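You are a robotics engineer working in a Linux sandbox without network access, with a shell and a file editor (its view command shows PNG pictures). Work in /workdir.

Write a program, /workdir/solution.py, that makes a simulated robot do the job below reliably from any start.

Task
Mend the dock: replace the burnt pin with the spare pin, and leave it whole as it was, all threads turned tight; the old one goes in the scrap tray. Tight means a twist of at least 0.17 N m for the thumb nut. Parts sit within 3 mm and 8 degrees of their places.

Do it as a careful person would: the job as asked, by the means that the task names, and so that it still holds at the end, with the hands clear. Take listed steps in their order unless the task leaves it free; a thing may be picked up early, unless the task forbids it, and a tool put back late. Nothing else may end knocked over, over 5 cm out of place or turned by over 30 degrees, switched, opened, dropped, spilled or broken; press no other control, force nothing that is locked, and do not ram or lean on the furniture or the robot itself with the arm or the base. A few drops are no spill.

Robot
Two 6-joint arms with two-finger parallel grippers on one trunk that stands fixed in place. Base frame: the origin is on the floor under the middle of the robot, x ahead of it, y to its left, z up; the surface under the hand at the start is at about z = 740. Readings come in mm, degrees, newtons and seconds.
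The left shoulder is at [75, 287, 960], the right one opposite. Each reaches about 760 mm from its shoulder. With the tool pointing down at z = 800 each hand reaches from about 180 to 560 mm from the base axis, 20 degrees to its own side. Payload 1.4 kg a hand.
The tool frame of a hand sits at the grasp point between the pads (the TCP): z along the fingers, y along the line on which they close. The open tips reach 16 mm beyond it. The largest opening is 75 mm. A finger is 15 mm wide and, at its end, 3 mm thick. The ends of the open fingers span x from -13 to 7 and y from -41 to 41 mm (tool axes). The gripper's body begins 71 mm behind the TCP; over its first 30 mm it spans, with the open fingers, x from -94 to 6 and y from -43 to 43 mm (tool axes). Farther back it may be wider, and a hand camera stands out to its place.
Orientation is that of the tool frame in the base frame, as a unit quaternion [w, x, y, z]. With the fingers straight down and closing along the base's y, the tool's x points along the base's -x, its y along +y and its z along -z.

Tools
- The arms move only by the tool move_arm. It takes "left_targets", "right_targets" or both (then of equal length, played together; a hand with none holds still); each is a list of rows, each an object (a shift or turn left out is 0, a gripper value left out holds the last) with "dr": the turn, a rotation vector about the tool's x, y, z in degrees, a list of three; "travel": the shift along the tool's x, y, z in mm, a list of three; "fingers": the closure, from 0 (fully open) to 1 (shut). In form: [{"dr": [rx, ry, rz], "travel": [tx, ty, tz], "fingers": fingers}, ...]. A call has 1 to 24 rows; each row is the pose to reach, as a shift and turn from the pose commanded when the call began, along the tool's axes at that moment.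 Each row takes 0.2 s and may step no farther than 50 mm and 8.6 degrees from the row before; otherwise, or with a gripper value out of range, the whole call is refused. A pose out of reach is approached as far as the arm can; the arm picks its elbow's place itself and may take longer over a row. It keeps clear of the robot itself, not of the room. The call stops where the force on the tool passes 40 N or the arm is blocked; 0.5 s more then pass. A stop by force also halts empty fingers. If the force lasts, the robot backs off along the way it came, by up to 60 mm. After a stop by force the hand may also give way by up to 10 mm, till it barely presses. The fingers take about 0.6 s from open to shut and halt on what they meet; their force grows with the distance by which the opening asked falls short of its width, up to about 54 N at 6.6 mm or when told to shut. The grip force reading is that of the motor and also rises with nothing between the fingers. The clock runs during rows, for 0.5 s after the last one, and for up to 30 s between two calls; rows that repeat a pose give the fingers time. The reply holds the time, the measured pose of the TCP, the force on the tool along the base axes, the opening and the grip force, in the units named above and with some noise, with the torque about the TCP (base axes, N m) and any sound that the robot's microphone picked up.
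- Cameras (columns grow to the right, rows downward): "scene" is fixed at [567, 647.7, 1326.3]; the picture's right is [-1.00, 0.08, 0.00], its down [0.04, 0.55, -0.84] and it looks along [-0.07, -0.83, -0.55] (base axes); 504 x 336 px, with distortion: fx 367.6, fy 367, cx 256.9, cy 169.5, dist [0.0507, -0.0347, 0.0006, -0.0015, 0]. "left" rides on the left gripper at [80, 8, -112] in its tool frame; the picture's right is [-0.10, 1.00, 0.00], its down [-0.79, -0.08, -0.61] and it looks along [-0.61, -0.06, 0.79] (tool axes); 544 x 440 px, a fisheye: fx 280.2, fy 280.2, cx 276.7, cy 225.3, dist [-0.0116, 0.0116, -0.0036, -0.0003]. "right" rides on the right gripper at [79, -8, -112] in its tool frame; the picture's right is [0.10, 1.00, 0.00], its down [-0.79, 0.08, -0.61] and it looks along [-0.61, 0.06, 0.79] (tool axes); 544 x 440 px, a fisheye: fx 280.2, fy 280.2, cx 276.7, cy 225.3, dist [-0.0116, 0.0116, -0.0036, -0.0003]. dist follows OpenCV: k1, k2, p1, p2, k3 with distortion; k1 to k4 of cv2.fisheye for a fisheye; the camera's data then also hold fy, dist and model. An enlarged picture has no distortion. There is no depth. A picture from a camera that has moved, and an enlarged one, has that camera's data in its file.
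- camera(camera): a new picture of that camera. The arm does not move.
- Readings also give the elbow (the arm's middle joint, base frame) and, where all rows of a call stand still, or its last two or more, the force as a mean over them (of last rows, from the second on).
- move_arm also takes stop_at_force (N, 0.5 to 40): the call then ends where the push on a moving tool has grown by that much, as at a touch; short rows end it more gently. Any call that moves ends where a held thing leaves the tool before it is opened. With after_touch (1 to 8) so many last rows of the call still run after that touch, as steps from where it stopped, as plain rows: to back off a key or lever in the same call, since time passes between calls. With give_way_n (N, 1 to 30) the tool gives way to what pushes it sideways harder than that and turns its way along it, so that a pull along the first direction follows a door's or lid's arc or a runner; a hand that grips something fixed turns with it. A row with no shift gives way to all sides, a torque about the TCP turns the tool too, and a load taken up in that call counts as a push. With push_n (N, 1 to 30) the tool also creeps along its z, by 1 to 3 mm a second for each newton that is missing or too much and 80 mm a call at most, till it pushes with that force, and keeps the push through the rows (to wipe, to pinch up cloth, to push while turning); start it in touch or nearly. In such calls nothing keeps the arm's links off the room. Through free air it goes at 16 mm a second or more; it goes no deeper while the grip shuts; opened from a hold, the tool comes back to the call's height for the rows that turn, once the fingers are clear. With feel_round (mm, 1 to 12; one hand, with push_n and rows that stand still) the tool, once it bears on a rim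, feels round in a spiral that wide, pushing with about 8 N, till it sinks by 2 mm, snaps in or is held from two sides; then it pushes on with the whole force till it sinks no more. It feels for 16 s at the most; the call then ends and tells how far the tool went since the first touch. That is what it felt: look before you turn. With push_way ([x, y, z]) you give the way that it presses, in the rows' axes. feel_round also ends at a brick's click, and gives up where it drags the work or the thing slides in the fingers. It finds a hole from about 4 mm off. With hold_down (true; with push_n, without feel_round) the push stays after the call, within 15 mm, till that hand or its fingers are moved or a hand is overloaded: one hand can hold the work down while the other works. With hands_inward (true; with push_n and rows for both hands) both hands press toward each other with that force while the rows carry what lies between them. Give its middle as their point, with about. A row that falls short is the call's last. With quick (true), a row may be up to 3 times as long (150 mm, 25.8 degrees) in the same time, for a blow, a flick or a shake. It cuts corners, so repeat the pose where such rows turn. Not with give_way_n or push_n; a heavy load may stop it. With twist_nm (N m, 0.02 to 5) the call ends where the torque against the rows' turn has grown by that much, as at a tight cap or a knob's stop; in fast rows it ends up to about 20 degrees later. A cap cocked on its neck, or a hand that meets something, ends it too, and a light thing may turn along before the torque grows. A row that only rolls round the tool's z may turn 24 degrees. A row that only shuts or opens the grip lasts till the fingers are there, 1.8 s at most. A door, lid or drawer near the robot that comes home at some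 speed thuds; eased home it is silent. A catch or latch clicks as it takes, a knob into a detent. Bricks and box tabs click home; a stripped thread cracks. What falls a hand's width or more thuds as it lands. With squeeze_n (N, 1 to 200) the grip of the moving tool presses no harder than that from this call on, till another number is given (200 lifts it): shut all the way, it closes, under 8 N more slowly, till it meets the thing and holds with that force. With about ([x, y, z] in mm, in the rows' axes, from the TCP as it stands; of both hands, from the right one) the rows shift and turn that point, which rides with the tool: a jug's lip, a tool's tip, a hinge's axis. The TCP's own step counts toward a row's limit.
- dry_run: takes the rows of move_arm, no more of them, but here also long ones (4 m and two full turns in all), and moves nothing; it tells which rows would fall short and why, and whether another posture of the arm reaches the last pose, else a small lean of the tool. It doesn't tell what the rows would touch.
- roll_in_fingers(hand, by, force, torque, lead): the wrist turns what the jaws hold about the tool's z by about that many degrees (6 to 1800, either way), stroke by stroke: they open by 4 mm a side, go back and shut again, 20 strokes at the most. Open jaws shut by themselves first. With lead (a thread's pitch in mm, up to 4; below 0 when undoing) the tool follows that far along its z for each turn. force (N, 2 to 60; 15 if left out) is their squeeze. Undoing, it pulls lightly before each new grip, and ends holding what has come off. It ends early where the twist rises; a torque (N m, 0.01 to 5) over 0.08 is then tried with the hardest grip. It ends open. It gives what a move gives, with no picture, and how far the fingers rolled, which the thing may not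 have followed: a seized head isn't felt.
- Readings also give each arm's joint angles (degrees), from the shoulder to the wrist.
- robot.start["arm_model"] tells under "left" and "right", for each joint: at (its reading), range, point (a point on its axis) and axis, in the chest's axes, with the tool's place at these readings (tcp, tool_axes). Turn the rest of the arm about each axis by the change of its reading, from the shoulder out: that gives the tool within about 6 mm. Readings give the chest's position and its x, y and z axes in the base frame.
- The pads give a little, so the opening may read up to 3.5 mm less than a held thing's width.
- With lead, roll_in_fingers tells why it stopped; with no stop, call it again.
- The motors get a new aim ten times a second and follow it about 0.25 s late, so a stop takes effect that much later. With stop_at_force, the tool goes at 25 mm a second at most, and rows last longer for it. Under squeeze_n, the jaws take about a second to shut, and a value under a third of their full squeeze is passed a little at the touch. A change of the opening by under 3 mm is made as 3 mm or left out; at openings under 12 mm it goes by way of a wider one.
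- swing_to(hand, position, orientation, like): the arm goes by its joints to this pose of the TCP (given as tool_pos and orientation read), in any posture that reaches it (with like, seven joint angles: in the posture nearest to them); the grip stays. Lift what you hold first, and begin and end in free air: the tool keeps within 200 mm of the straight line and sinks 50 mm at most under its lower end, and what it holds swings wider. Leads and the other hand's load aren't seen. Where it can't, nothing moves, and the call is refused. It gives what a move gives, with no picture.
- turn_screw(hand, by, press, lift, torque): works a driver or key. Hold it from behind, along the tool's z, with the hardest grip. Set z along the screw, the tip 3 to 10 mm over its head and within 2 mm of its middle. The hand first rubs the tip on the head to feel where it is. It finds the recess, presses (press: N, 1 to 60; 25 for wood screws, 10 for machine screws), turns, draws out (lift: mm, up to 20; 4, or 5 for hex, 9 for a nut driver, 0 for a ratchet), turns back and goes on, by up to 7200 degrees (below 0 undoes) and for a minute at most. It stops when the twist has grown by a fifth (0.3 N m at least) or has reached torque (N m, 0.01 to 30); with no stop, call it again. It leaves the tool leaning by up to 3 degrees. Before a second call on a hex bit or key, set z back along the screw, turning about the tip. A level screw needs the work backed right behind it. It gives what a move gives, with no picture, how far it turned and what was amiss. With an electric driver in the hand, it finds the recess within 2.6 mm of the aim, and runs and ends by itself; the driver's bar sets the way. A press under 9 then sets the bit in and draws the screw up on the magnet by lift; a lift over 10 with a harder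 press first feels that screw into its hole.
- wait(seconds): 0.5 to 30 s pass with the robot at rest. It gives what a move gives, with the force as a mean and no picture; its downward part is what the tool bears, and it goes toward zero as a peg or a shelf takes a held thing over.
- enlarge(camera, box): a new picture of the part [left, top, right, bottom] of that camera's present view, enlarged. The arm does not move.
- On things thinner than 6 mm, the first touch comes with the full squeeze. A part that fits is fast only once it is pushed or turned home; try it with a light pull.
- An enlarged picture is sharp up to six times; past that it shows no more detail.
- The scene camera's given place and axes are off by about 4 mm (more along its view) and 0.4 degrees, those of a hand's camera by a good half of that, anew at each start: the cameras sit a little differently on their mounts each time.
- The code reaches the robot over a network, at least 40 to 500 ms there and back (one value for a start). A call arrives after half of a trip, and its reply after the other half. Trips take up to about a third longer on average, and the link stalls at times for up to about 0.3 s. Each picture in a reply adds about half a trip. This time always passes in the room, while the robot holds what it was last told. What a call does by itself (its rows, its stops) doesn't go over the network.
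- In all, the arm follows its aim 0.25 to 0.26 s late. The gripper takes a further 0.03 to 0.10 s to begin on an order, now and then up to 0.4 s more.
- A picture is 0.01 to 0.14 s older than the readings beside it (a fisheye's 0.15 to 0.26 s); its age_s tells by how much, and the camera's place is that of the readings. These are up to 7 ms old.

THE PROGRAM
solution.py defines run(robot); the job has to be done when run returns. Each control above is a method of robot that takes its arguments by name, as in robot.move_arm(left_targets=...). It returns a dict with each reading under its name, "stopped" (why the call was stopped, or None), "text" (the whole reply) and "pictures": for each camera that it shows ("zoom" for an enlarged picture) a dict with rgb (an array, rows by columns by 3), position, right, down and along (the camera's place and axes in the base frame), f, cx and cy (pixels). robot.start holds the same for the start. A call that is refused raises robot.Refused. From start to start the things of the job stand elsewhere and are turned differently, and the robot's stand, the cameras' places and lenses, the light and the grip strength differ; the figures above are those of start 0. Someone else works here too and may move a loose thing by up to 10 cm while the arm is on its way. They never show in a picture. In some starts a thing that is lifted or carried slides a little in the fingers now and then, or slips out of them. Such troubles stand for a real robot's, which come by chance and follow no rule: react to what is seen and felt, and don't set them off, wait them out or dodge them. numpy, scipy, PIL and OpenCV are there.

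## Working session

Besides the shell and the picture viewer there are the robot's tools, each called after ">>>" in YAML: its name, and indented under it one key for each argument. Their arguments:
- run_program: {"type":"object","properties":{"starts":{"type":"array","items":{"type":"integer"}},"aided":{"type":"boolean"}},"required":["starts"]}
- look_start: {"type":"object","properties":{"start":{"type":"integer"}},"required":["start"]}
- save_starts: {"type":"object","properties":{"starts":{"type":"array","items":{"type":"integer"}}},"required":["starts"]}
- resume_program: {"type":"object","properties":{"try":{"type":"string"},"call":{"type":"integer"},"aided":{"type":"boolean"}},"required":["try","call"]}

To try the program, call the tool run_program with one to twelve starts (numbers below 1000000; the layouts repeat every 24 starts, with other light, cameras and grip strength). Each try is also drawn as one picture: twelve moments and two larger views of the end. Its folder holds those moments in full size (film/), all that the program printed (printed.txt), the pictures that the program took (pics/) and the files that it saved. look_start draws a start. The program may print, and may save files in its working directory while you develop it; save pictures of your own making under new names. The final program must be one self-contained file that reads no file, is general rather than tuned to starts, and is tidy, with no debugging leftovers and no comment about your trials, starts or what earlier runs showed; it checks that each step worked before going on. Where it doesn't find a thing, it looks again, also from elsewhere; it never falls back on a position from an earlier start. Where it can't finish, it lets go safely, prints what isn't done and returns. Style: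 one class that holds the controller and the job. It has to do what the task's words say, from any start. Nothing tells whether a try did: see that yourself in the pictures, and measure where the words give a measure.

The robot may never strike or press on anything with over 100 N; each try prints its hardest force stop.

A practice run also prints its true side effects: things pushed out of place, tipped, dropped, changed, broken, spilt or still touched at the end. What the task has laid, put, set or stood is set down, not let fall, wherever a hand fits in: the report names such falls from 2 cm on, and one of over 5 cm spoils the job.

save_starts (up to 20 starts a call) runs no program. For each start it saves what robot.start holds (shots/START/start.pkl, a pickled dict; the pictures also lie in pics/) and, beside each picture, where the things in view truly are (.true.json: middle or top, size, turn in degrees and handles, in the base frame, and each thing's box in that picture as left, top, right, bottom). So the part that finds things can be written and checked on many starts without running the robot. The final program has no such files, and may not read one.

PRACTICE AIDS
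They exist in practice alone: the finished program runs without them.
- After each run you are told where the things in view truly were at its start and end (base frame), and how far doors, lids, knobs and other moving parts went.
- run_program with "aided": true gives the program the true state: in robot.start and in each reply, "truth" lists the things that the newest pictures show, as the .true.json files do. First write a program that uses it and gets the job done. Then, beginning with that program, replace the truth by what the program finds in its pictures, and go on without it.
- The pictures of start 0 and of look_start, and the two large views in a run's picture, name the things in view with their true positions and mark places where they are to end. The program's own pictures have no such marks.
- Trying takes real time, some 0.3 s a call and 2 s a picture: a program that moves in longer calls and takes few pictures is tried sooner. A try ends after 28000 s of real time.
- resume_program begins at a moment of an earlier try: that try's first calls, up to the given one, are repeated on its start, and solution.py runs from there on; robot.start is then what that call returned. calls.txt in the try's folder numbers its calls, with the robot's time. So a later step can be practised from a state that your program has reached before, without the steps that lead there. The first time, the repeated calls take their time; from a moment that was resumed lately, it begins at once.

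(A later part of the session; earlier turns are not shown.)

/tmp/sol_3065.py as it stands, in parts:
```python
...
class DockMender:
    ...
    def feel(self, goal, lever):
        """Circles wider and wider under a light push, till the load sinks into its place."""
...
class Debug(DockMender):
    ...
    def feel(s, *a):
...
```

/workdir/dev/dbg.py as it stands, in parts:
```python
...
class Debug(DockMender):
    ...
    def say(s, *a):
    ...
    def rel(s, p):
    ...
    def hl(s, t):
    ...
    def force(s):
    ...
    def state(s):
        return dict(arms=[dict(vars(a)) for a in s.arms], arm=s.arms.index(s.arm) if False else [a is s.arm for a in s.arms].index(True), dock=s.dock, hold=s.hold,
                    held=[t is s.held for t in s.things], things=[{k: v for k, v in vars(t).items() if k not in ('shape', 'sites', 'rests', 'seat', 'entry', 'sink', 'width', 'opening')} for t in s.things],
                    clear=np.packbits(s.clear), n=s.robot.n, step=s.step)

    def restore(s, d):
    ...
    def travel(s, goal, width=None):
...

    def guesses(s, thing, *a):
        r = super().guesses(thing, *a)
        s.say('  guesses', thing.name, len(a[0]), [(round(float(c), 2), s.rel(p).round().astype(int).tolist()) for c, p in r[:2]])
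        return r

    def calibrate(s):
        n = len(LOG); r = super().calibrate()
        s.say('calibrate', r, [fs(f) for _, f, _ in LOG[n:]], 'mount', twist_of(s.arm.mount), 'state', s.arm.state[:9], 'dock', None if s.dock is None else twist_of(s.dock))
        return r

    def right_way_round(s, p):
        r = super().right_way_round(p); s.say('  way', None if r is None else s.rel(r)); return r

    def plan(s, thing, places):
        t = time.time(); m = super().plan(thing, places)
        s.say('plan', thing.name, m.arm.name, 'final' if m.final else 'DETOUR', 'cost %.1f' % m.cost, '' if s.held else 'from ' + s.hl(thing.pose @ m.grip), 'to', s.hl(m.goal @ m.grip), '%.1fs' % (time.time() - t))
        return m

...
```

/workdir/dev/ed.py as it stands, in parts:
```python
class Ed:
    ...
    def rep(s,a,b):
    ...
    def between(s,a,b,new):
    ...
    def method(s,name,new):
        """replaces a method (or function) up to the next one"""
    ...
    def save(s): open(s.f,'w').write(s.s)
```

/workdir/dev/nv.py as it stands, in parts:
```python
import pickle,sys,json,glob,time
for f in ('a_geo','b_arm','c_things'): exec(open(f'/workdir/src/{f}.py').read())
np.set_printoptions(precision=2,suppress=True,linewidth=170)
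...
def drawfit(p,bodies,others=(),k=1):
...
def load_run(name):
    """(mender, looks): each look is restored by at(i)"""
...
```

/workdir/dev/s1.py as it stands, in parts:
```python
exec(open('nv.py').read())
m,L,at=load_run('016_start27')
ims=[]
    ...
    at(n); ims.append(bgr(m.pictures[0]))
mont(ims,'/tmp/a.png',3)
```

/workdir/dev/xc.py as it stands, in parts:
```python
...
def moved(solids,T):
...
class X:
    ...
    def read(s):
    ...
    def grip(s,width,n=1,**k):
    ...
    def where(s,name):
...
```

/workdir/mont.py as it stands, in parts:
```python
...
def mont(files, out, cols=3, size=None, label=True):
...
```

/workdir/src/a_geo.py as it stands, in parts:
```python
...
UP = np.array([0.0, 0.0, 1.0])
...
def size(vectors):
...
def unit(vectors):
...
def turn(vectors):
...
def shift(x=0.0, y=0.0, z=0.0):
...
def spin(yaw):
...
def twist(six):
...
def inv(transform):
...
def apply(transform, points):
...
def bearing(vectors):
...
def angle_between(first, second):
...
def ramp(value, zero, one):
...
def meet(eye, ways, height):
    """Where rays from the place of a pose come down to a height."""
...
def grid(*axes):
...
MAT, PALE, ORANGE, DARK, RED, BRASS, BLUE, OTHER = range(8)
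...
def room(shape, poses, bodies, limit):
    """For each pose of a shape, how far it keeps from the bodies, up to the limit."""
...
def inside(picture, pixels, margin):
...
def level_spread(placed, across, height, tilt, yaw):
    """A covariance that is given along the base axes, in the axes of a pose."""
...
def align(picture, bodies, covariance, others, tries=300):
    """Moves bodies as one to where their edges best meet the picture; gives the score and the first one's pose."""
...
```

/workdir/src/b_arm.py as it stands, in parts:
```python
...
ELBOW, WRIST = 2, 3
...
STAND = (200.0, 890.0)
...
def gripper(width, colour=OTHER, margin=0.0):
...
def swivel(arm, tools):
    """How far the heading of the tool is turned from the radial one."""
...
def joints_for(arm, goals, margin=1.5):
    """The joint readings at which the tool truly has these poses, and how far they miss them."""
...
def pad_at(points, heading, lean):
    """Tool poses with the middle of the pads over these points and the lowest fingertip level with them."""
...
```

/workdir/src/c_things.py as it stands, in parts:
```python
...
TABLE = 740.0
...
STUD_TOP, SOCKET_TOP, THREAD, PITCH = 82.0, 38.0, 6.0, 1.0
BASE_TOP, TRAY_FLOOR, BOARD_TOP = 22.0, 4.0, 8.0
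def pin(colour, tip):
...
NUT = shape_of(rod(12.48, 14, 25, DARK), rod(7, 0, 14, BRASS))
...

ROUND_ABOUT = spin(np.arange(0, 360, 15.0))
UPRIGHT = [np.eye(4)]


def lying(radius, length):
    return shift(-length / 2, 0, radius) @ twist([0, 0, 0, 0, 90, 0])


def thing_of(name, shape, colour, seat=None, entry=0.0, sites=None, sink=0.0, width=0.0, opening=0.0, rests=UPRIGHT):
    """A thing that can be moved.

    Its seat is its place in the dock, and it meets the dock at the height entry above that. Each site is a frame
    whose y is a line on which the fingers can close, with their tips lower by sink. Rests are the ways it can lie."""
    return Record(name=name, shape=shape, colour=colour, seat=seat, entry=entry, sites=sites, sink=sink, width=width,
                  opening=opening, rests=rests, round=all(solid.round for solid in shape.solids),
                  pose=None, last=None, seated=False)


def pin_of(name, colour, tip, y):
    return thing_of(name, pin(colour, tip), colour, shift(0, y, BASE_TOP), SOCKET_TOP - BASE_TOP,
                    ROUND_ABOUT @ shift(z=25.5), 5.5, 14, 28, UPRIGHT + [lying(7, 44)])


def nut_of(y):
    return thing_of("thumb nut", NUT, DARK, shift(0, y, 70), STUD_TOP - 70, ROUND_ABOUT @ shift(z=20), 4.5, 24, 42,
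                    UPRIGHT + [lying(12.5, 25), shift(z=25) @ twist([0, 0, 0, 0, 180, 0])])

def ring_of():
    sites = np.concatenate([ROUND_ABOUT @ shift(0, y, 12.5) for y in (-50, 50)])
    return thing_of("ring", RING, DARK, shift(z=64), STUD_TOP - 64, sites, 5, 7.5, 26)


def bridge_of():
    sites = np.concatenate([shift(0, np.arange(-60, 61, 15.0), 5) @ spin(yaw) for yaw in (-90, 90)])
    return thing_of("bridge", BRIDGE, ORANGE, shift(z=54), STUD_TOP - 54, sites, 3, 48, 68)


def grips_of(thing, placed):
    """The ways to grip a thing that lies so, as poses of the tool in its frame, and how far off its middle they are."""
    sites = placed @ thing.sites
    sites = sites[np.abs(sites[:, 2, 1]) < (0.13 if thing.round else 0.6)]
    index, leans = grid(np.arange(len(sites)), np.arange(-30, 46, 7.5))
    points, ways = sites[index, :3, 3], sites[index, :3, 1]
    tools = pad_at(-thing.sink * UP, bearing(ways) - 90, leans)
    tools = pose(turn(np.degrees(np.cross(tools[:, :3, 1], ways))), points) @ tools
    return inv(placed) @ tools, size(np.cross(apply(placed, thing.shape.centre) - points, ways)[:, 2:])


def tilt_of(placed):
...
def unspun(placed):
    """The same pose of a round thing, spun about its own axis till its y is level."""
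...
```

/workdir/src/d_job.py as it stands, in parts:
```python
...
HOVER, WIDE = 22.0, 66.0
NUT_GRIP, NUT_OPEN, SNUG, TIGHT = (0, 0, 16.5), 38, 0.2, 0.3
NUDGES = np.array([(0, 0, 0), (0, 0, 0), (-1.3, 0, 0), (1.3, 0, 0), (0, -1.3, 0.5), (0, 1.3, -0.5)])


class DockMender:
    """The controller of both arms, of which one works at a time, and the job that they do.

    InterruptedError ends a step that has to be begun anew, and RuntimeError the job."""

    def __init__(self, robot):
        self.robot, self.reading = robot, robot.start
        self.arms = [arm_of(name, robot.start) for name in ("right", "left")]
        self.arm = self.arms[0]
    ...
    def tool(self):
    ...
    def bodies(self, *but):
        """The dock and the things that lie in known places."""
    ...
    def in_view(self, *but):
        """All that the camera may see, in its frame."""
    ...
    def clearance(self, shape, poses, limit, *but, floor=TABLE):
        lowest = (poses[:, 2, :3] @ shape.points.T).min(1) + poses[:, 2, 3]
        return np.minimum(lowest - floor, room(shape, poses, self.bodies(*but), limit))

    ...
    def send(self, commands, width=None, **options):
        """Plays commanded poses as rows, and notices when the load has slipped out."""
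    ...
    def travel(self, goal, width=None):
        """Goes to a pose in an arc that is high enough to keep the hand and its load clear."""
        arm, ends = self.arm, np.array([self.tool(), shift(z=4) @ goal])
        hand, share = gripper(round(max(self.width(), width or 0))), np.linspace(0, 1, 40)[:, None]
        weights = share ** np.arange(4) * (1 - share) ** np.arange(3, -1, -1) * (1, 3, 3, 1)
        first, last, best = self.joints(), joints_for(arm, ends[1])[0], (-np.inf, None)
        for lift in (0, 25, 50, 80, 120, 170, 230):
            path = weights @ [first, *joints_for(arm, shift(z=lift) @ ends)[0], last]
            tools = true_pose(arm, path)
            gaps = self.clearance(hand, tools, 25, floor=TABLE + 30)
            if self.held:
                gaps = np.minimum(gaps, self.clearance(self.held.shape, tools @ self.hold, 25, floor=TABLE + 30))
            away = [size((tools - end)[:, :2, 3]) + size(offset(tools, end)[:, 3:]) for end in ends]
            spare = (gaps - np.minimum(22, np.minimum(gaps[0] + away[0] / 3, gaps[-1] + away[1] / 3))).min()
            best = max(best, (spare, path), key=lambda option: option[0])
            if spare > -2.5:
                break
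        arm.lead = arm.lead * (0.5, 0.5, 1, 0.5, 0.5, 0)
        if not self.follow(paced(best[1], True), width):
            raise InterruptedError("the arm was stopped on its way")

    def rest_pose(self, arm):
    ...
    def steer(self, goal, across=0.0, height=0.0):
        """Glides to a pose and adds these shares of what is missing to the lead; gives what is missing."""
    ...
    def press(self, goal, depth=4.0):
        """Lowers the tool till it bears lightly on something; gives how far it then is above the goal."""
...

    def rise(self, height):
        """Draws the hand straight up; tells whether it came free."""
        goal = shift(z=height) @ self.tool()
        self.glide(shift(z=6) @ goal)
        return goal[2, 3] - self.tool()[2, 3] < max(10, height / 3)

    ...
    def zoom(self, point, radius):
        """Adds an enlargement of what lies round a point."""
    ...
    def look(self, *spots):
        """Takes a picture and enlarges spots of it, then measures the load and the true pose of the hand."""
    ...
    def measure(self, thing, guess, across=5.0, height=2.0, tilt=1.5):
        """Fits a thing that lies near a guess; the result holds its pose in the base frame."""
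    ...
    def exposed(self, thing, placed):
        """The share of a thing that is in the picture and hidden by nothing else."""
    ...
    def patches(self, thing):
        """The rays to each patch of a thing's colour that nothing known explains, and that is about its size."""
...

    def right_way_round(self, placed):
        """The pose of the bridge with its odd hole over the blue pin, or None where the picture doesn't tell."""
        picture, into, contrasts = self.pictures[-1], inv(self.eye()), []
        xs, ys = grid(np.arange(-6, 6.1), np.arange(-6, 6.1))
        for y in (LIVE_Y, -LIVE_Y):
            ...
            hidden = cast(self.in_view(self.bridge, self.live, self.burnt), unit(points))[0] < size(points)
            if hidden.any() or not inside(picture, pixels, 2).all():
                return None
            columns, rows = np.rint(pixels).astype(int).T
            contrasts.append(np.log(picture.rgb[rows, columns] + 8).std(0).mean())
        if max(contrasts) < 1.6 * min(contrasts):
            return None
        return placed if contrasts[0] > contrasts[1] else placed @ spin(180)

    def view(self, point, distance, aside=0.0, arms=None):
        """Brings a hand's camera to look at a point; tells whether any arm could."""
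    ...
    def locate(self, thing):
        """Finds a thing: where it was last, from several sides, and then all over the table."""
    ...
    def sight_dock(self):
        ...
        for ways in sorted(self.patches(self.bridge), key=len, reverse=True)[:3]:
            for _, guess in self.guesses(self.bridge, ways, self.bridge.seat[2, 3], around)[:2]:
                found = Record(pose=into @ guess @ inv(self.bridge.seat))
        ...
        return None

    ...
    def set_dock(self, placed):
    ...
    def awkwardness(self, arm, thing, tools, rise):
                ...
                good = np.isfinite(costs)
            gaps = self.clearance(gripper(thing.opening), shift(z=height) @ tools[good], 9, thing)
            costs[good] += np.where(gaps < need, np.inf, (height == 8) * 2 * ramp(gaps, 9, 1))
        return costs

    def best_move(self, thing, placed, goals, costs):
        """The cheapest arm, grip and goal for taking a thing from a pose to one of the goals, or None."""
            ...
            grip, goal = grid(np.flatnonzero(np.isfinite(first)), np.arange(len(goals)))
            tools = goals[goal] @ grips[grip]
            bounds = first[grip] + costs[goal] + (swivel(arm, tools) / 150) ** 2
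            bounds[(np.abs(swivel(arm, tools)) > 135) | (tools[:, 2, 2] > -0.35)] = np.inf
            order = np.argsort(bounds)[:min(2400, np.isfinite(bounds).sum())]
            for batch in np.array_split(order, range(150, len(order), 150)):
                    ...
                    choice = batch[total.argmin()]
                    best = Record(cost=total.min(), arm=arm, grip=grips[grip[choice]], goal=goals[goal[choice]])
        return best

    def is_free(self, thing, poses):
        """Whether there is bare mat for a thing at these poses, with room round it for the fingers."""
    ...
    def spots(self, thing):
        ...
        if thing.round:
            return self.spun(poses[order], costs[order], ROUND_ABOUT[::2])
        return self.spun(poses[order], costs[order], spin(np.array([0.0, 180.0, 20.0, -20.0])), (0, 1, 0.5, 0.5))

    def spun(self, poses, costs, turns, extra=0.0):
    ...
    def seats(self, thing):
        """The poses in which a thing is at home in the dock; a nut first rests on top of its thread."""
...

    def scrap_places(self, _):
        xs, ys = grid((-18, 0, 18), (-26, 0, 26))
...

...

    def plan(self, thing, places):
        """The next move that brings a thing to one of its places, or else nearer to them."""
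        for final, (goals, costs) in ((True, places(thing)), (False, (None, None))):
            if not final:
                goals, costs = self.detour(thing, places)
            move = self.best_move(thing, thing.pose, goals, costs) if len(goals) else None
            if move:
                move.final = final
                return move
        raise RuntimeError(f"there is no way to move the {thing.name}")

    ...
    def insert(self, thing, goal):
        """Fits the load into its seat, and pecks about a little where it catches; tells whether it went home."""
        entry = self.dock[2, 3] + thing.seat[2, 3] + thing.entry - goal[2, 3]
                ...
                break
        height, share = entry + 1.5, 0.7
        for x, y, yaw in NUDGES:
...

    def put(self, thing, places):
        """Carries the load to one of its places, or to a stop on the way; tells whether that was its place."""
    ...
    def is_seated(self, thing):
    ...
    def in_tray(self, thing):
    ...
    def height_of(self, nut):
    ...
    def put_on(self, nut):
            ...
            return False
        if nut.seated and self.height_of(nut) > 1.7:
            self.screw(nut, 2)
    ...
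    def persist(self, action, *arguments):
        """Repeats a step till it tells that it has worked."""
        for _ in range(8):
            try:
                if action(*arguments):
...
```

```bash
cd /workdir/dev
cat > p1.py <<'E'
from ed import Ed
e=Ed('c_things')
e.between('ROUND_ABOUT = spin','def ring_of():','''ROUND_ABOUT = spin(np.arange(0, 360, 15.0))


def thing_of(name, shape, colour, seat=None, entry=0.0, sites=None, sink=0.0, width=0.0, opening=0.0, tilts=(0,)):
    """A thing that can be moved.

    Its seat is its place in the dock, and it meets the dock at the height entry above that. Each site is a frame
    whose y is a line on which the fingers can close, with their tips lower by sink. After a fall it has about
    one of the tilts."""
    return Record(name=name, shape=shape, colour=colour, seat=seat, entry=entry, sites=sites, sink=sink, width=width,
                  opening=opening, tilts=tilts, round=all(solid.round for solid in shape.solids),
                  pose=None, last=None, seated=False)


def pin_of(name, colour, tip, y):
    return thing_of(name, pin(colour, tip), colour, shift(0, y, BASE_TOP), SOCKET_TOP - BASE_TOP,
                    ROUND_ABOUT @ shift(z=25.5), 5.5, 14, 28, (0, 90))


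def nut_of(y):
    return thing_of("thumb nut", NUT, DARK, shift(0, y, 70), STUD_TOP - 70, ROUND_ABOUT @ shift(z=20), 4.5, 24, 42,
                    (0, 69, 90, 180))


''')
e.rep("sites, 5, 7.5, 26)","sites, 5, 7.5, 26, (0, 22, 45))").rep("sites, 3, 48, 68)","sites, 3, 48, 68, (0, 22, 45))")
e.rep('def grips_of(thing, placed):','''def lowest(shape, poses):
    return (poses[..., 2, :3] @ shape.points.T).min(-1) + poses[..., 2, 3]


def tipped(thing, tilt, headings, rolls=0.0):
    """Poses in which a thing touches the ground with its middle over the origin: rolled, tilted, then turned."""
    headings, rolls = grid(headings, rolls)
    poses = spin(headings) @ twist([0, 0, 0, 0, tilt, 0]) @ spin(rolls) @ shift(*-thing.shape.centre)
    return shift(z=-lowest(thing.shape, poses)) @ poses


def grips_of(thing, placed):''')
e.save()
e=Ed('d_job')
e.rep('''NUDGES = np.array([(0, 0, 0), (0, 0, 0), (-1.3, 0, 0), (1.3, 0, 0), (0, -1.3, 0.5), (0, 1.3, -0.5)])
''','')
e.rep('''        lowest = (poses[:, 2, :3] @ shape.points.T).min(1) + poses[:, 2, 3]
        return np.minimum(lowest - floor,''','''        return np.minimum(lowest(shape, poses) - floor,''')
e.rep('''    def rise(self, height):''','''    def feel(self):
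        """Feels round under a light push till the load sinks. Only a stop tells where the command is after that."""
        command = self.arm.command
        if self.send(np.array([command] * 2), push_n=7, feel_round=4, push_way=(-command[2, :3]).tolist()):
            self.send(shift(z=[-4, -8]) @ command, stop_at_force=0.5)

    def rise(self, height):''')
e.rep("and pecks about a little where it catches","and feels round where it catches")
e.between("        height, share = entry + 1.5, 0.7","    def put(self",'''        tool = goal @ inv(self.hold)
        self.steer(shift(z=entry + 1.5) @ tool, 0.7)
        for _ in range(3):
            if self.press(tool) < 2.5:
                return True
            self.feel()
        return self.press(tool) < 2.5

''')
e.method('guesses','''
    def placings(self, thing, ways, tilt, levels):
        """Poses in which a thing with that tilt would fill a patch: a row for each turn, a column for each level."""
        eye, shape = self.eye()[:3, 3], thing.shape
        headings = np.arange(0, 360, 20 if thing.round else 45) if tilt % 180 else 0
        poses = shift(z=TABLE + levels) @ tipped(thing, tilt, headings, 0 if thing.round else np.arange(0, 180, 20))[:, None]
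        middles = (poses @ np.append(shape.solids[0].centre if thing.round else shape.centre, 1))[..., :3] - eye
        slope = np.percentile(ways / ways[:, 2:], (1, 99), axis=0).mean(0)
        return pose(position=slope * middles[..., 2:] - middles) @ poses

    def resting(self, thing, ways):
        """Poses in which a thing would fill a patch and touch the table or something on it."""
        found = []
        for tilt in thing.tilts:
            poses = self.placings(thing, ways, tilt, np.arange(84, -1, -2.0 if thing.round else -6.0))
            touch = self.clearance(thing.shape, poses.reshape(-1, 4, 4), 1, thing).reshape(poses.shape[:2]) < 0.5
            found += list(poses[:, 1:][touch[:, 1:] & ~touch[:, :-1]])
        return found

    def slack(self, thing, placed):
        """How far a guess may be off, across, in height and in tilt: most where a flat thing isn't on the table."""
        flat = thing.round or placed[2, 3] < TABLE + 3
        return (5.0, 3.0, 2.0) if flat else (10.0, 10.0, 10.0)

    def ranked(self, thing, guesses, riders=()):
        """Guesses moved to where they best meet the picture, with their scores, the likeliest first."""
        eye, others, options = self.eye(), self.in_view(thing), []
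        for guess in guesses:
            covariance = level_spread(guess, 2 + thing.shape.radius / 12, *self.slack(thing, guess)[1:], 7)
            group = [(shape, inv(eye) @ guess @ local) for shape, local in [(thing.shape, np.eye(4)), *riders]]
            score, placed = align(self.pictures[0], group, covariance, others, 120)
            options.append((score, eye @ placed))
        return sorted(options, key=lambda option: -option[0])
''')
e.save()
E
python3 p1.py; cat > s2.py <<'E'
exec(open('nv.py').read())
m,L,at=load_run('016_start27')
ims=[]
for n in (160,163,166,169,172,175,181,187,190,205,208):
    at(n); m.pictures=m.pictures[:1]; th=m.ring
    ws=m.patches(th); ways=max(ws,key=len)
    t=time.time(); g=m.resting(th,ways); t1=time.time(); r=m.ranked(th,g); t2=time.time()
    print(n,len(ways),len(g),'%.1f %.1f'%(t1-t,t2-t1))
    fs_=[]
    for c,p in r[:5]:
        f=DockMender.measure(m,th,p,*m.slack(th,p)); fs_.append(f)
        print('   %.2f'%c,m.rel(p).round(),'->','%.2f/%d'%(f.share,f.count),m.rel(f.pose)[:3].round(1),f.pose[:3,2].round(2),f.pose[:3,1].round(2))
    f=max(fs_,key=lambda f:f.share)
    ims.append(drawfit(m.pictures[0],[(th.shape,inv(m.eye())@f.pose)],m.in_view(th)))
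mont(ims,'/tmp/a.png',4)
E
python3 s2.py
```

```text
160 6494 164 3.2 7.5
   0.56 [ -6. -71.  42.  32. -13.  21.] -> 0.74/108 [ -6.9 -71.4  42.4] [-0.1  -0.51  0.85] [-0.31  0.83  0.46]
   0.51 [ -9. -71.  45.  30.  -4.  -0.] -> 0.78/107 [ -6.9 -71.3  42.4] [-0.1  -0.51  0.85] [-0.13  0.86  0.5 ]
   0.49 [ -6. -71.  41.  31.  10. -58.] -> 0.61/88 [ -6.7 -71.3  42.3] [-0.1  -0.51  0.85] [0.79 0.48 0.38]
   0.48 [ -3. -70.  38.  30. -13.  12.] -> 0.92/130 [ -6.8 -71.4  42.4] [-0.1  -0.51  0.85] [-0.2   0.85  0.49]
   0.47 [ -4. -69.  39.  26.  -9.   7.] -> 0.92/130 [ -6.8 -71.4  42.4] [-0.1  -0.51  0.85] [-0.2   0.85  0.49]
163 7032 159 4.8 9.4
   0.50 [ -6. -72.  43.  27.  -8.   8.] -> 0.85/132 [ -6.6 -73.2  43.1] [-0.1  -0.51  0.85] [-0.2   0.85  0.49]
   0.48 [ -7. -70.  44.  20. -13.   5.] -> 0.85/132 [ -6.6 -73.2  43.1] [-0.1  -0.51  0.85] [-0.2   0.85  0.49]
   0.45 [ -5. -67.  40.  27. -19.   7.] -> 0.85/131 [ -6.6 -73.2  43.1] [-0.1  -0.51  0.85] [-0.2   0.85  0.49]
   0.44 [ -2. -64.  37.  26. -15.   6.] -> 0.85/132 [ -6.6 -73.2  43.1] [-0.1  -0.51  0.85] [-0.2   0.85  0.49]
   0.43 [ -6. -72.  43.  41.  -7.  13.] -> 0.86/132 [ -6.6 -73.2  43.1] [-0.1  -0.51  0.85] [-0.2   0.85  0.49]
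166 7568 193 4.2 7.6
   0.64 [ -4. -73.  40.  29.  -9.  14.] -> 0.86/114 [ -7.  -71.7  43.6] [-0.09 -0.51  0.85] [-0.21  0.85  0.49]
   0.52 [-10. -69.  47.  27. -22.  58.] -> 0.58/83 [ -7.  -71.7  43.6] [-0.09 -0.51  0.85] [-0.88  0.45  0.17]
   0.50 [ -6. -71.  43.  32.   4. -34.] -> 0.61/86 [ -6.9 -71.8  43.6] [-0.09 -0.51  0.85] [0.57 0.68 0.47]
   0.49 [ -3. -74.  39.  31.  12. -65.] -> 0.67/94 [ -6.9 -71.9  43.4] [-0.09 -0.51  0.85] [0.89 0.34 0.3 ]
   0.49 [ -4. -73.  41.  26. -17.  46.] -> 0.64/86 [ -7.  -71.8  43.6] [-0.09 -0.51  0.85] [-0.76  0.59  0.27]
169 3110 153 3.5 5.1
   0.56 [-14. -74.  50.  31.  -5.  12.] -> 0.90/85 [ -5.8 -73.8  40.5] [-0.1  -0.51  0.85] [-0.2   0.85  0.48]
   0.53 [ -9. -75.  42.  29.   6. -40.] -> 0.69/62 [ -5.1 -73.6  39.7] [-0.11 -0.51  0.86] [0.46 0.74 0.49]
   0.52 [-16. -76.  52.  27.  11. -40.] -> 0.69/62 [ -6.2 -74.   40.9] [-0.1  -0.51  0.85] [0.47 0.73 0.49]
   0.48 [ -5. -74.  39.  28.  24. -98.] -> 0.56/54 [ -5.5 -73.7  40.1] [-0.1  -0.51  0.85] [ 0.99 -0.13  0.05]
   0.47 [-14. -75.  51.  36. -10.  16.] -> 0.90/85 [ -5.8 -73.8  40.5] [-0.1  -0.51  0.85] [-0.2   0.85  0.49]
172 6508 166 3.4 6.0
   0.48 [ -3. -70.  36.  28.   4. -48.] -> 0.65/86 [ -5.7 -70.7  43.3] [-0.1  -0.51  0.85] [0.63 0.63 0.45]
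   0.47 [ -5. -70.  42.  26.  15. -70.] -> 0.67/87 [ -5.8 -70.8  43.5] [-0.1  -0.51  0.85] [0.96 0.17 0.21]
   0.46 [ -0. -67.  32.  30. -14.   7.] -> 0.86/120 [ -5.7 -70.7  43.4] [-0.1  -0.51  0.85] [-0.21  0.85  0.49]
   0.45 [ -3. -70.  37.  27.   4. -43.] -> 0.64/84 [ -5.8 -70.7  43.4] [-0.1  -0.51  0.85] [0.66 0.61 0.44]
   0.43 [ -7. -70.  47.  31.   8. -41.] -> 0.64/84 [ -5.9 -70.7  43.6] [-0.1  -0.51  0.85] [0.66 0.61 0.44]
175 2801 162 3.3 5.2
   0.36 [  -9.  -72.   44.   25.   25. -105.] -> 0.60/37 [ -6.4 -70.2  43. ] [-0.08 -0.52  0.85] [ 0.96 -0.28 -0.08]
   0.34 [-20. -65.  56.  28.  18. -73.] -> 0.62/40 [ -8.3 -69.7  44.8] [-0.08 -0.51  0.86] [0.94 0.25 0.23]
   0.33 [-64. -40. 110.  44.  25.  98.] -> 0.30/14 [-74.5 -31.7 103.2] [ 0.58 -0.35  0.74] [-0.82 -0.24  0.53]
   0.33 [-54. -43.  74.  49.  -7.  97.] -> 0.44/11 [-57.8 -44.   70.4] [ 0.5  -0.54  0.68] [-0.86 -0.33  0.38]
   0.32 [-44. -51.  79.  35.  -3.   9.] -> 0.94/63 [-10.7 -68.5  47.3] [-0.07 -0.52  0.85] [-0.2   0.85  0.5 ]
181 4371 180 2.3 4.4
   0.53 [ -3. -71.  37.  38. -10.  13.] -> 0.88/91 [ -6.5 -74.8  41.5] [-0.1  -0.5   0.86] [-0.2   0.86  0.48]
   0.51 [-14. -83.  52.  26.  -2.   9.] -> 0.87/90 [ -6.8 -75.1  42. ] [-0.09 -0.5   0.86] [-0.2   0.86  0.48]
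   0.50 [ -2. -65.  35.  41.  -9.  14.] -> 0.87/90 [ -6.4 -74.7  41.4] [-0.1  -0.5   0.86] [-0.2   0.86  0.48]
   0.49 [  2. -66.  32.  23. -34.   2.] -> 0.87/84 [ -6.1 -74.4  40.9] [-0.11 -0.49  0.86] [-0.19  0.86  0.47]
   0.48 [ -8. -74.  45.  20.  -9.   4.] -> 0.87/90 [ -6.6 -74.9  41.7] [-0.1  -0.5   0.86] [-0.2   0.86  0.48]
187 3040 165 2.0 4.1
   0.70 [ -1. -67.  35.  34. -15.   9.] -> 0.92/77 [ -5.9 -72.7  40.5] [-0.11 -0.51  0.85] [-0.2   0.85  0.48]
   0.62 [  0. -67.  36.  25. -40.  -1.] -> 0.69/55 [ -2.  -69.8  39. ] [-0.78 -0.38  0.5 ] [-0.16  0.89  0.42]
   0.61 [ -5. -70.  38.  36.  -8.  14.] -> 0.90/76 [ -6.  -72.9  40.7] [-0.11 -0.51  0.85] [-0.2   0.85  0.48]
   0.59 [ -5. -71.  38.  24.  -9.   8.] -> 0.92/77 [ -6.  -72.9  40.6] [-0.11 -0.51  0.86] [-0.2   0.85  0.48]
   0.59 [ -8. -75.  43.  30.  -8.  10.] -> 0.90/76 [ -6.1 -73.   40.8] [-0.11 -0.51  0.85] [-0.2   0.85  0.48]
190 5494 153 4.3 8.8
   0.67 [ -5. -67.  42.  31.  -8.  10.] -> 0.85/123 [ -6.4 -70.2  45. ] [-0.09 -0.51  0.85] [-0.21  0.85  0.49]
   0.53 [ -7. -67.  44.  44.  -5.  12.] -> 0.85/123 [ -6.4 -70.2  44.9] [-0.09 -0.52  0.85] [-0.21  0.85  0.49]
   0.51 [ -5. -70.  45.  30. -25.   6.] -> 0.85/123 [ -6.4 -70.2  44.9] [-0.1  -0.52  0.85] [-0.21  0.85  0.49]
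   0.51 [ -6. -69.  44.  32. -23.  46.] -> 0.62/91 [ -6.4 -70.2  45. ] [-0.09 -0.53  0.85] [-0.64  0.68  0.36]
   0.50 [ -6. -69.  44.  46.  -7. -12.] -> 0.69/98 [ -6.4 -70.1  44.7] [-0.09 -0.53  0.84] [0.   0.85 0.53]
205 4136 164 3.9 7.6
   0.66 [-10. -74.  47.  32.  -7.  12.] -> 0.92/100 [ -6.3 -74.9  42.8] [-0.09 -0.51  0.85] [-0.2   0.85  0.49]
   0.56 [ -8. -73.  44.  31. -18.  42.] -> 0.67/69 [ -6.3 -74.9  42.7] [-0.09 -0.51  0.85] [-0.74  0.61  0.28]
   0.48 [ -8. -74.  45.  32.   5. -35.] -> 0.56/71 [ -6.2 -74.9  42.7] [-0.09 -0.51  0.85] [0.61 0.65 0.46]
   0.47 [  -4.  -76.   40.   21.   34. -132.] -> 0.67/68 [ -6.2 -74.9  42.6] [-0.09 -0.51  0.86] [ 0.75 -0.6  -0.28]
   0.45 [ -8. -74.  45.  28.  22. -90.] -> 0.58/66 [ -6.3 -74.9  42.8] [-0.09 -0.51  0.85] [ 1.   -0.07  0.07]
208 5779 179 4.3 7.3
   0.68 [ -4. -73.  39.  30.  -8.   9.] -> 0.87/102 [ -5.4 -71.6  43.2] [-0.09 -0.51  0.85] [-0.21  0.85  0.49]
   0.60 [ -4. -73.  39.  31.  -8.  15.] -> 0.87/102 [ -5.4 -71.6  43.2] [-0.09 -0.51  0.85] [-0.21  0.85  0.49]
   0.56 [ -4. -74.  39.  29.  17. -78.] -> 0.62/79 [ -5.4 -71.8  42.9] [-0.1  -0.51  0.85] [0.98 0.11 0.18]
   0.54 [ -2. -76.  35.  26. -17.  47.] -> 0.61/72 [ -5.3 -71.8  43. ] [-0.1  -0.51  0.85] [-0.75  0.6   0.28]
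   0.54 [ -6. -70.  45.  32.  -2. -11.] -> 0.68/75 [ -5.4 -71.8  43.1] [-0.09 -0.51  0.85] [0.16 0.84 0.52]
```

```bash
cd /workdir/dev; cat > p2.py <<'E'
from ed import Ed
e=Ed('c_things')
e.method('grips_of','''
def grips_of(thing, placed):
    """The ways to grip a thing that lies so, as poses of the tool in its frame, and how far off its middle they are."""
    sites = placed @ thing.sites
    sites = sites[np.abs(sites[:, 2, 1]) < (0.13 if thing.round else 0.6)]
    index, leans = grid(np.arange(len(sites)), np.arange(-45, 53, 7.5))
    points, ways = sites[index, :3, 3], sites[index, :3, 1]
    sinks = np.minimum(thing.sink, points[:, 2] - lowest(thing.shape, placed) - 1.5)
    tools = pad_at(np.outer(-sinks, UP), bearing(ways) - 90, leans)
    grips = inv(placed) @ pose(turn(np.degrees(np.cross(tools[:, :3, 1], ways))), points) @ tools
    free = room(gripper(thing.opening), grips, [(thing.shape, np.eye(4))], 3) > 2
    return grips[free], size(np.cross(apply(placed, thing.shape.centre) - points, ways)[free, 2:])
''')
e.rep("opening=0.0, tilts=(0,)):","opening=0.0, tilts=(0,)):")
e.save()
e=Ed('d_job')
e.rep('''        for lift in (0, 25, 50, 80, 120, 170, 230):
            path = weights @ [first, *joints_for(arm, shift(z=lift) @ ends)[0], last]
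''','''        for ceiling in ends[:, 2, 3].min() + np.arange(0, 330, 25):
            path = weights @ [first, *joints_for(arm, shift(z=np.maximum(ceiling - ends[:, 2, 3], 0)) @ ends)[0], last]
''')
e.method('search','''
    def identify(self, thing, ways):
        """The pose in which a thing truly fills a patch, or None."""
        guesses = self.resting(thing, ways) + [self.dock @ thing.seat] * (thing.seat is not None)
        guesses = [guess for score, guess in self.ranked(thing, guesses)[:6]
                   if score > 0.3 and self.exposed(thing, guess) > 0.6]
        if not guesses:
            return None
        self.pictures = self.pictures[:1]
        self.zoom(apply(guesses[0], thing.shape.centre), 1.3 * thing.shape.radius + 10)
        fits = [self.measure(thing, guess, *self.slack(thing, guess)) for guess in guesses]
        if thing is self.ring:
            turned = max(fits, key=merit).pose @ ROUND_ABOUT[:12]
            fits += [self.measure(thing, guess) for _, guess in self.ranked(thing, turned)[:2]]
        found = max(fits, key=merit)
        stands = abs(self.clearance(thing.shape, found.pose[None], 12, thing)[0]) < 12
        return found.pose if found.good and found.share > 0.65 and stands else None

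    def search(self, thing):
        """Looks for a thing anywhere in the last picture."""
        eye, patches = self.eye(), self.patches(thing)
        if thing.last is not None:
            patches.sort(key=lambda ways: angle_between(unit(ways.mean(0)), unit(thing.last[:3, 3] - eye[:3, 3])))
        for ways in patches if thing is self.burnt and self.tray.pose is not None else ():
            thing.pose = shift(*meet(eye, unit(ways.mean(0)), TABLE + 25)[:2], TABLE + TRAY_FLOOR)
            if self.in_tray(thing):
                return True
        thing.pose = None
        for ways in patches[:4]:
            if thing.pose is None:
                thing.pose = self.identify(thing, ways)
        if thing.pose is not None and not thing.round and thing.last is not None:
            thing.pose = thing.pose @ spin(180 * (thing.pose[:3, 1] @ thing.last[:3, 1] < 0))
            thing.pose = thing.pose @ spin(180 * (thing is self.bridge and self.way_round(thing.pose) < 0))
        thing.seated = thing.pose is not None and thing.seat is not None and self.is_seated(thing)
        return thing.pose is not None
''')
e.rep('''[self.dock @ thing.seat] * (thing.seat is not None)''','''([] if thing.seat is None else [self.seats(thing)[0][0]])''')
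e.rep('''    def right_way_round(self, placed):
        """The pose of the bridge with its odd hole over the blue pin, or None where the picture doesn't tell."""''','''    def way_round(self, placed):
        """Whether the bridge's odd hole is where this pose has it (1) or opposite (-1); 0 if it can't be seen."""''')
e.rep('''not inside(picture, pixels, 2).all():
                return None''','''not inside(picture, pixels, 2).all():
                return 0''')
e.rep('''        if max(contrasts) < 1.6 * min(contrasts):
            return None
        return placed if contrasts[0] > contrasts[1] else placed @ spin(180)
''','''        return int(contrasts[0] > 1.6 * contrasts[1]) - int(contrasts[1] > 1.6 * contrasts[0])
''')
e.rep('''            for _, guess in self.guesses(self.bridge, ways, self.bridge.seat[2, 3], around)[:2]:''','''            guesses = self.placings(self.bridge, ways, 0, self.bridge.seat[2, 3:])[:, 0]
            for _, guess in self.ranked(self.bridge, guesses, (2, 1), around)[:2]:''')
e.method('slack','')
e.method('ranked','''
    def ranked(self, thing, guesses, slack, riders=()):
        """Guesses moved to where they best meet the picture, with their scores, the likeliest first.

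        The slack is how far they may be off in height and in tilt."""
        eye, others, options = self.eye(), self.in_view(thing), []
        for guess in guesses:
            covariance = level_spread(guess, 2 + thing.shape.radius / 12, *slack, 7)
            group = [(shape, inv(eye) @ guess @ local) for shape, local in [(thing.shape, np.eye(4)), *riders]]
            score, placed = align(self.pictures[0], group, covariance, others, 120)
            options.append((score, eye @ placed))
        return sorted(options, key=lambda option: -option[0])
''')
e.rep('''        guesses = [guess for score, guess in self.ranked(thing, guesses)[:6]
''','''        slack = (3.0, 2.0) if thing.round or thing is self.tray else (8.0, 8.0)
        guesses = [guess for score, guess in self.ranked(thing, guesses, slack)[:6]
''')
e.rep("self.measure(thing, guess, *self.slack(thing, guess))","self.measure(thing, guess, 6.0, *slack)")
e.rep("self.ranked(thing, turned)[:2]","self.ranked(thing, turned, (1, 1))[:2]")
e.method('survey','''
    def find_dock(self):
        spots = [np.array([x, y, TABLE]) for x in (470, 380, 580) for y in (100, 300, -60)]
        for spot, arm in product(spots, self.arms):
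            if self.view(spot * (1, np.sign(arm.points[0, 1]), 1), 350, arms=[arm]) and self.calibrate():
                return
        raise RuntimeError("the dock is nowhere to be seen")

    def survey(self):
        """Finds the dock with each hand, which way round it stands, and what lies about it."""
        for self.arm in self.arms[::-1]:
            self.travel(self.rest_pose(self.arm), WIDE)
        self.find_dock()
        way, middle = 0, self.dock[:3, 3]
        far, near = sorted(self.arms, key=lambda arm: -size(arm.points[0] - middle))
        for arm in (far, near):
            looks = 0
            for distance, aside in ((330, 0), (270, 40), (250, -35), (400, 20), (230, 0), (400, -20)):
                if looks >= 2 and (way or arm is far):
                    break
                if self.view(middle, distance, aside, [arm]) and (arm.calibrated or self.calibrate()):
                    self.look((self.bridge.pose[:3, 3], 70))
                    looks, way = looks + 1, way + self.way_round(self.bridge.pose)
                    for thing in (self.tray, self.spare):
                        if thing.pose is None:
                            self.search(thing)
        if not way:
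            raise RuntimeError("the holes in the bridge can't be made out")
        self.set_dock(self.dock @ spin(180 * (way < 0)))
        for thing in (self.tray, self.spare):
            self.locate(thing)
        return True
''')
e.rep('''@ tools[good], 9, thing)
            costs[good] += np.where(gaps < need, np.inf, (height == 8) * 2 * ramp(gaps, 9, 1))''','''@ tools[good], 14, thing)
            costs[good] += np.where(gaps < need, np.inf, (height == 8) * 2.5 * ramp(gaps, 14, 1))''')
e.rep('''            tools = goals[goal] @ grips[grip]
            bounds = first[grip] + costs[goal] + (swivel(arm, tools) / 150) ** 2
            bounds[(np.abs(swivel(arm, tools)) > 135) | (tools[:, 2, 2] > -0.35)] = np.inf
''','''            squared = spin(thing.round * (90 - bearing(grips[:, :3, 1])))
            tools = goals[goal] @ (squared @ grips)[grip]
            bounds = first[grip] + costs[goal] + posture(arm, tools)
''')
e.rep("goal=goals[goal[choice]])","goal=goals[goal[choice]] @ squared[grip[choice]])")
e.method('spots','''
    def spots(self, thing, tilt=0):
        """Free places on the mat where a thing can be set down with that tilt, and their costs."""
        step, (x, y) = 40.0 if tilt else 20.0, self.dock[:2, 3]
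        xs, ys = grid(np.arange(310, 620, step), np.arange(-480, 481, step))
        turns = np.arange(0, 360, 45) if tilt % 180 else np.array([0] if thing.round else [0, 20, -20, 180])
        poses, costs = crossed(shift(xs, ys, TABLE), np.hypot(xs - x, ys - y) / 150 + ramp(xs - x, -60, 40),
                               tipped(thing, tilt, bearing(self.dock[:3, 1]) - 90 + turns), ramp(abs(turns), 0, 40) * (not tilt))
        free = np.flatnonzero(self.is_free(thing, poses))
        order = free[np.argsort(costs[free])[:60 if len(turns) == 1 else 200]]
        return crossed(poses[order], costs[order], ROUND_ABOUT[::12 if tilt % 180 else 2 if thing.round else 24])
''')
e.method('spun','')
e.s=e.s.replace('self.spun(','crossed(')
e.method('scrap_places','''
    def scrap_places(self, pin):
        """Poses in which a pin stands or lies in the tray, and their costs."""
        xs, ys = grid((-15, 0, 15), (-22, 0, 22))
        ways = np.concatenate([tipped(pin, tilt, np.arange(0, 360, 15)) for tilt in (0, 90, -90)])
        return crossed(self.tray.pose @ shift(xs, ys, TRAY_FLOOR), np.hypot(xs, ys) / 60, ways)
''')
e.method('detour','''
    def stops(self, thing, tilt, goals):
        """Some of the spots for a thing with that tilt from which it can go on to one of the goals."""
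        held, self.held = self.held, None
        poses, costs = self.spots(thing, tilt)
        costs, tried = costs + size((poses - goals[0][0])[:, :2, 3]) / 150, {}
        for index in np.argsort(costs):
            key = tuple(poses[index, :3, 2 * thing.round:].ravel().round(1))
            if key not in tried and sum(tried.values()) < 8 and len(tried) < 60:
                tried[key] = self.best_move(thing, poses[index], *goals) is not None
            costs[index] += 0 if tried.get(key) else np.inf
        self.held = held
        return poses[np.isfinite(costs)], costs[np.isfinite(costs)]

    def stages(self, thing, places):
        """The goals for a move, the best first: the places themselves, then ever earlier stops on the way to them."""
        goals = places(thing)
        yield goals
        for tilt in (0, 90, 180)[:1 + thing.round + (thing.shape is NUT)]:
            yield self.stops(thing, tilt, goals)
            goals = self.spots(thing, tilt)
            yield goals
''')
e.method('plan','''
    def plan(self, thing, places):
        """The next move that brings a thing to one of its places, or else nearer to them."""
        for stage, (goals, costs) in enumerate(self.stages(thing, places)):
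            move = self.best_move(thing, thing.pose, goals, costs) if len(goals) else None
            if move:
                move.final = stage == 0
                return move
        raise RuntimeError(f"there is no way to move the {thing.name}")
''')
e.rep('''class DockMender:''','''def crossed(poses, costs, ways, extra=0.0):
    """Each of the poses with each of the ways in which a thing can be turned there, and what they cost."""
    return (poses[:, None] @ ways).reshape(-1, 4, 4), (costs[:, None] + extra + np.zeros(len(ways))).ravel()


def merit(found):
    return found.share


class DockMender:''')
e.rep("self.height_of(nut) > 1.7","self.height_of(nut) > 2.8").rep("for _ in range(8):\n            try","for _ in range(14):\n            try")
e.save()
e=Ed('b_arm')
e.method('strain','''
def posture(arm, tools):
    """The cost of the tool's swivel and lean; infinite where the wrist can't do them."""
    lean = np.degrees(np.arcsin(np.clip((np.cross(tools[..., :3, 1], UP) * tools[..., :3, 2]).sum(-1), -1, 1)))
    cost = (swivel(arm, tools) / 150) ** 2 + ((lean - 15) / 35) ** 2
    return np.where((np.abs(swivel(arm, tools)) < 135) & (tools[..., 2, 2] < -0.5), cost, np.inf)


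def strain(arm, tools):
    """How badly poses suit an arm: infinite out of reach, and high where it is stretched, folded or twisted."""
    joints, misses = joints_for(arm, tools, 2.5)
    cost = (2 * ramp(joints[..., ELBOW], 60, 10) ** 2 + ramp(joints[..., ELBOW], 110, 150)
            + 0.5 * ramp(joints[..., WRIST], 80, 86) + posture(arm, tools))
    back = apply(tools, np.array([(80, 0, -112), (-94, 0, -100)]))
    return np.where((misses < 0.3) & ((back[..., 0] > STAND[0]) | (back[..., 2] > STAND[1])).all(-1), cost, np.inf)
''')
e.save()
s=open('dbg.py').read()
i=s.index('    def guesses(s'); j=s.index('    def calibrate(s)')
s=s[:i]+'''    def ranked(s, thing, *a):
        r = super().ranked(thing, *a)
        s.say('  ranked', thing.name, len(a[0]), [(round(float(c), 2), s.rel(p).round().astype(int).tolist()) for c, p in r[:2]])
        return r

    def feel(s):
        z = s.tool()[2, 3]; super().feel(); s.say('  feel %.1f' % (s.tool()[2, 3] - z), s.reading['stopped'], s.force())

'''+s[j:]
s=s.replace('''    def right_way_round(s, p):
        r = super().right_way_round(p); s.say('  way', None if r is None else s.rel(r)); return r''','''    def way_round(s, p):
        r = super().way_round(p); s.say('  way', r); return r''')
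s=s.replace("'shape', 'sites', 'rests',","'shape', 'sites', 'tilts',").replace("'to', s.hl(m.goal @ m.grip),","'to', s.hl(m.goal @ m.grip), 'tilt %.0f' % tilt_of(m.goal),")
open('dbg.py','w').write(s)
E
python3 p2.py; cat > s3.py <<'E'
"""planner coverage for tumbled things"""
exec(open('nv.py').read())
import sys
name,n,which,tilt,N=sys.argv[1],int(sys.argv[2]),sys.argv[3],float(sys.argv[4]),int(sys.argv[5])
m,L,at=load_run(name); rng=np.random.default_rng(1); m.say=lambda *a:None
for k in range(N):
    l=[l for l in L if l['n']<=n][-1]; m.held=None; m.restore(l); m.reading=l['reading']
    th=m.nuts[0] if which=='nut' else getattr(m,which); th.seated=False
    while 1:
        P=m.dock@shift(rng.uniform(-200,120),rng.uniform(-200,200))@tipped(th,tilt,rng.uniform(0,360))[0]
        if abs((inv(m.dock)@P)[0,3])<50 and abs((inv(m.dock)@P)[1,3])<95: P=shift(z=22)@P
        if room(th.shape,shift(z=1)@P[None],m.bodies(th),3)[0]>0.5: break
    th.pose=unspun(P); out='%s h%.0f: '%(m.rel(P)[:3].round(),bearing(P[:3,2])); t=time.time()
    for i in range(7):
        try: mv=m.plan(th,m.scrap_places if which=='burnt' else m.seats)
        except RuntimeError as x: out+=' FAIL'; break
        f=lambda T:m.hl(T).split('] ')[1]
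        out+=' | %s %s -> %s t%.0f c%.1f'%(mv.arm.name[0],f(th.pose@mv.grip),f(mv.goal@mv.grip),tilt_of(mv.goal),mv.cost)
        th.pose=unspun(mv.goal); m.arm=mv.arm
        if mv.final: break
    print(out,'%.0fs'%(time.time()-t),flush=True)
E
export OMP_NUM_THREADS=1 OPENBLAS_NUM_THREADS=1; timeout 280 python3 s3.py 016_start29 222 spare 90 20 > /tmp/o1 & timeout 280 python3 s3.py 016_start29 413 nut 180 10 > /tmp/o2; wait; cat /tmp/o1 /tmp/o2
```

```text
[-50. 163.   7.] h54:  | r h54 l15 -> h2 l15 t90 c4.6 | r h2 l-38 -> h-268 l52 t0 c6.1 36s
[123. -85.   7.] h154:  | r h-26 l23 -> h47 l23 t90 c4.0 | r h47 l45 -> h-223 l-45 t0 c8.0 32s
[ -37. -159.    7.] h147:  FAIL 30s
[-132.   -3.    7.] h-5:  | r h-5 l7 -> h2 l8 t90 c4.5 | r h2 l-38 -> h-268 l52 t0 c6.1 29s
[129.  96.   7.] h-163:  | r h17 l38 -> h47 l38 t90 c4.9 | r h47 l45 -> h-223 l-45 t0 c8.0 34s
[ -19. -138.    7.] h-134:  | r h46 l45 -> h-223 l-45 t0 c7.9 0s
[29. 56. 29.] h-28:  | r h-28 l15 -> h2 l15 t90 c5.1 | r h2 l-38 -> h-268 l52 t0 c6.1 30s
[-166.    6.    7.] h167:  FAIL 38s
[-22. -77.  29.] h-56:  | r h-56 l-0 -> h2 l-0 t90 c6.4 | r h2 l-38 -> h-268 l52 t0 c6.1 37s
[-37.  26.  29.] h-87:  | r h-267 l45 -> h-223 l-45 t0 c8.1 0s
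[ 97. 147.   7.] h172:  | r h-8 l45 -> h-223 l-45 t0 c7.0 0s
```

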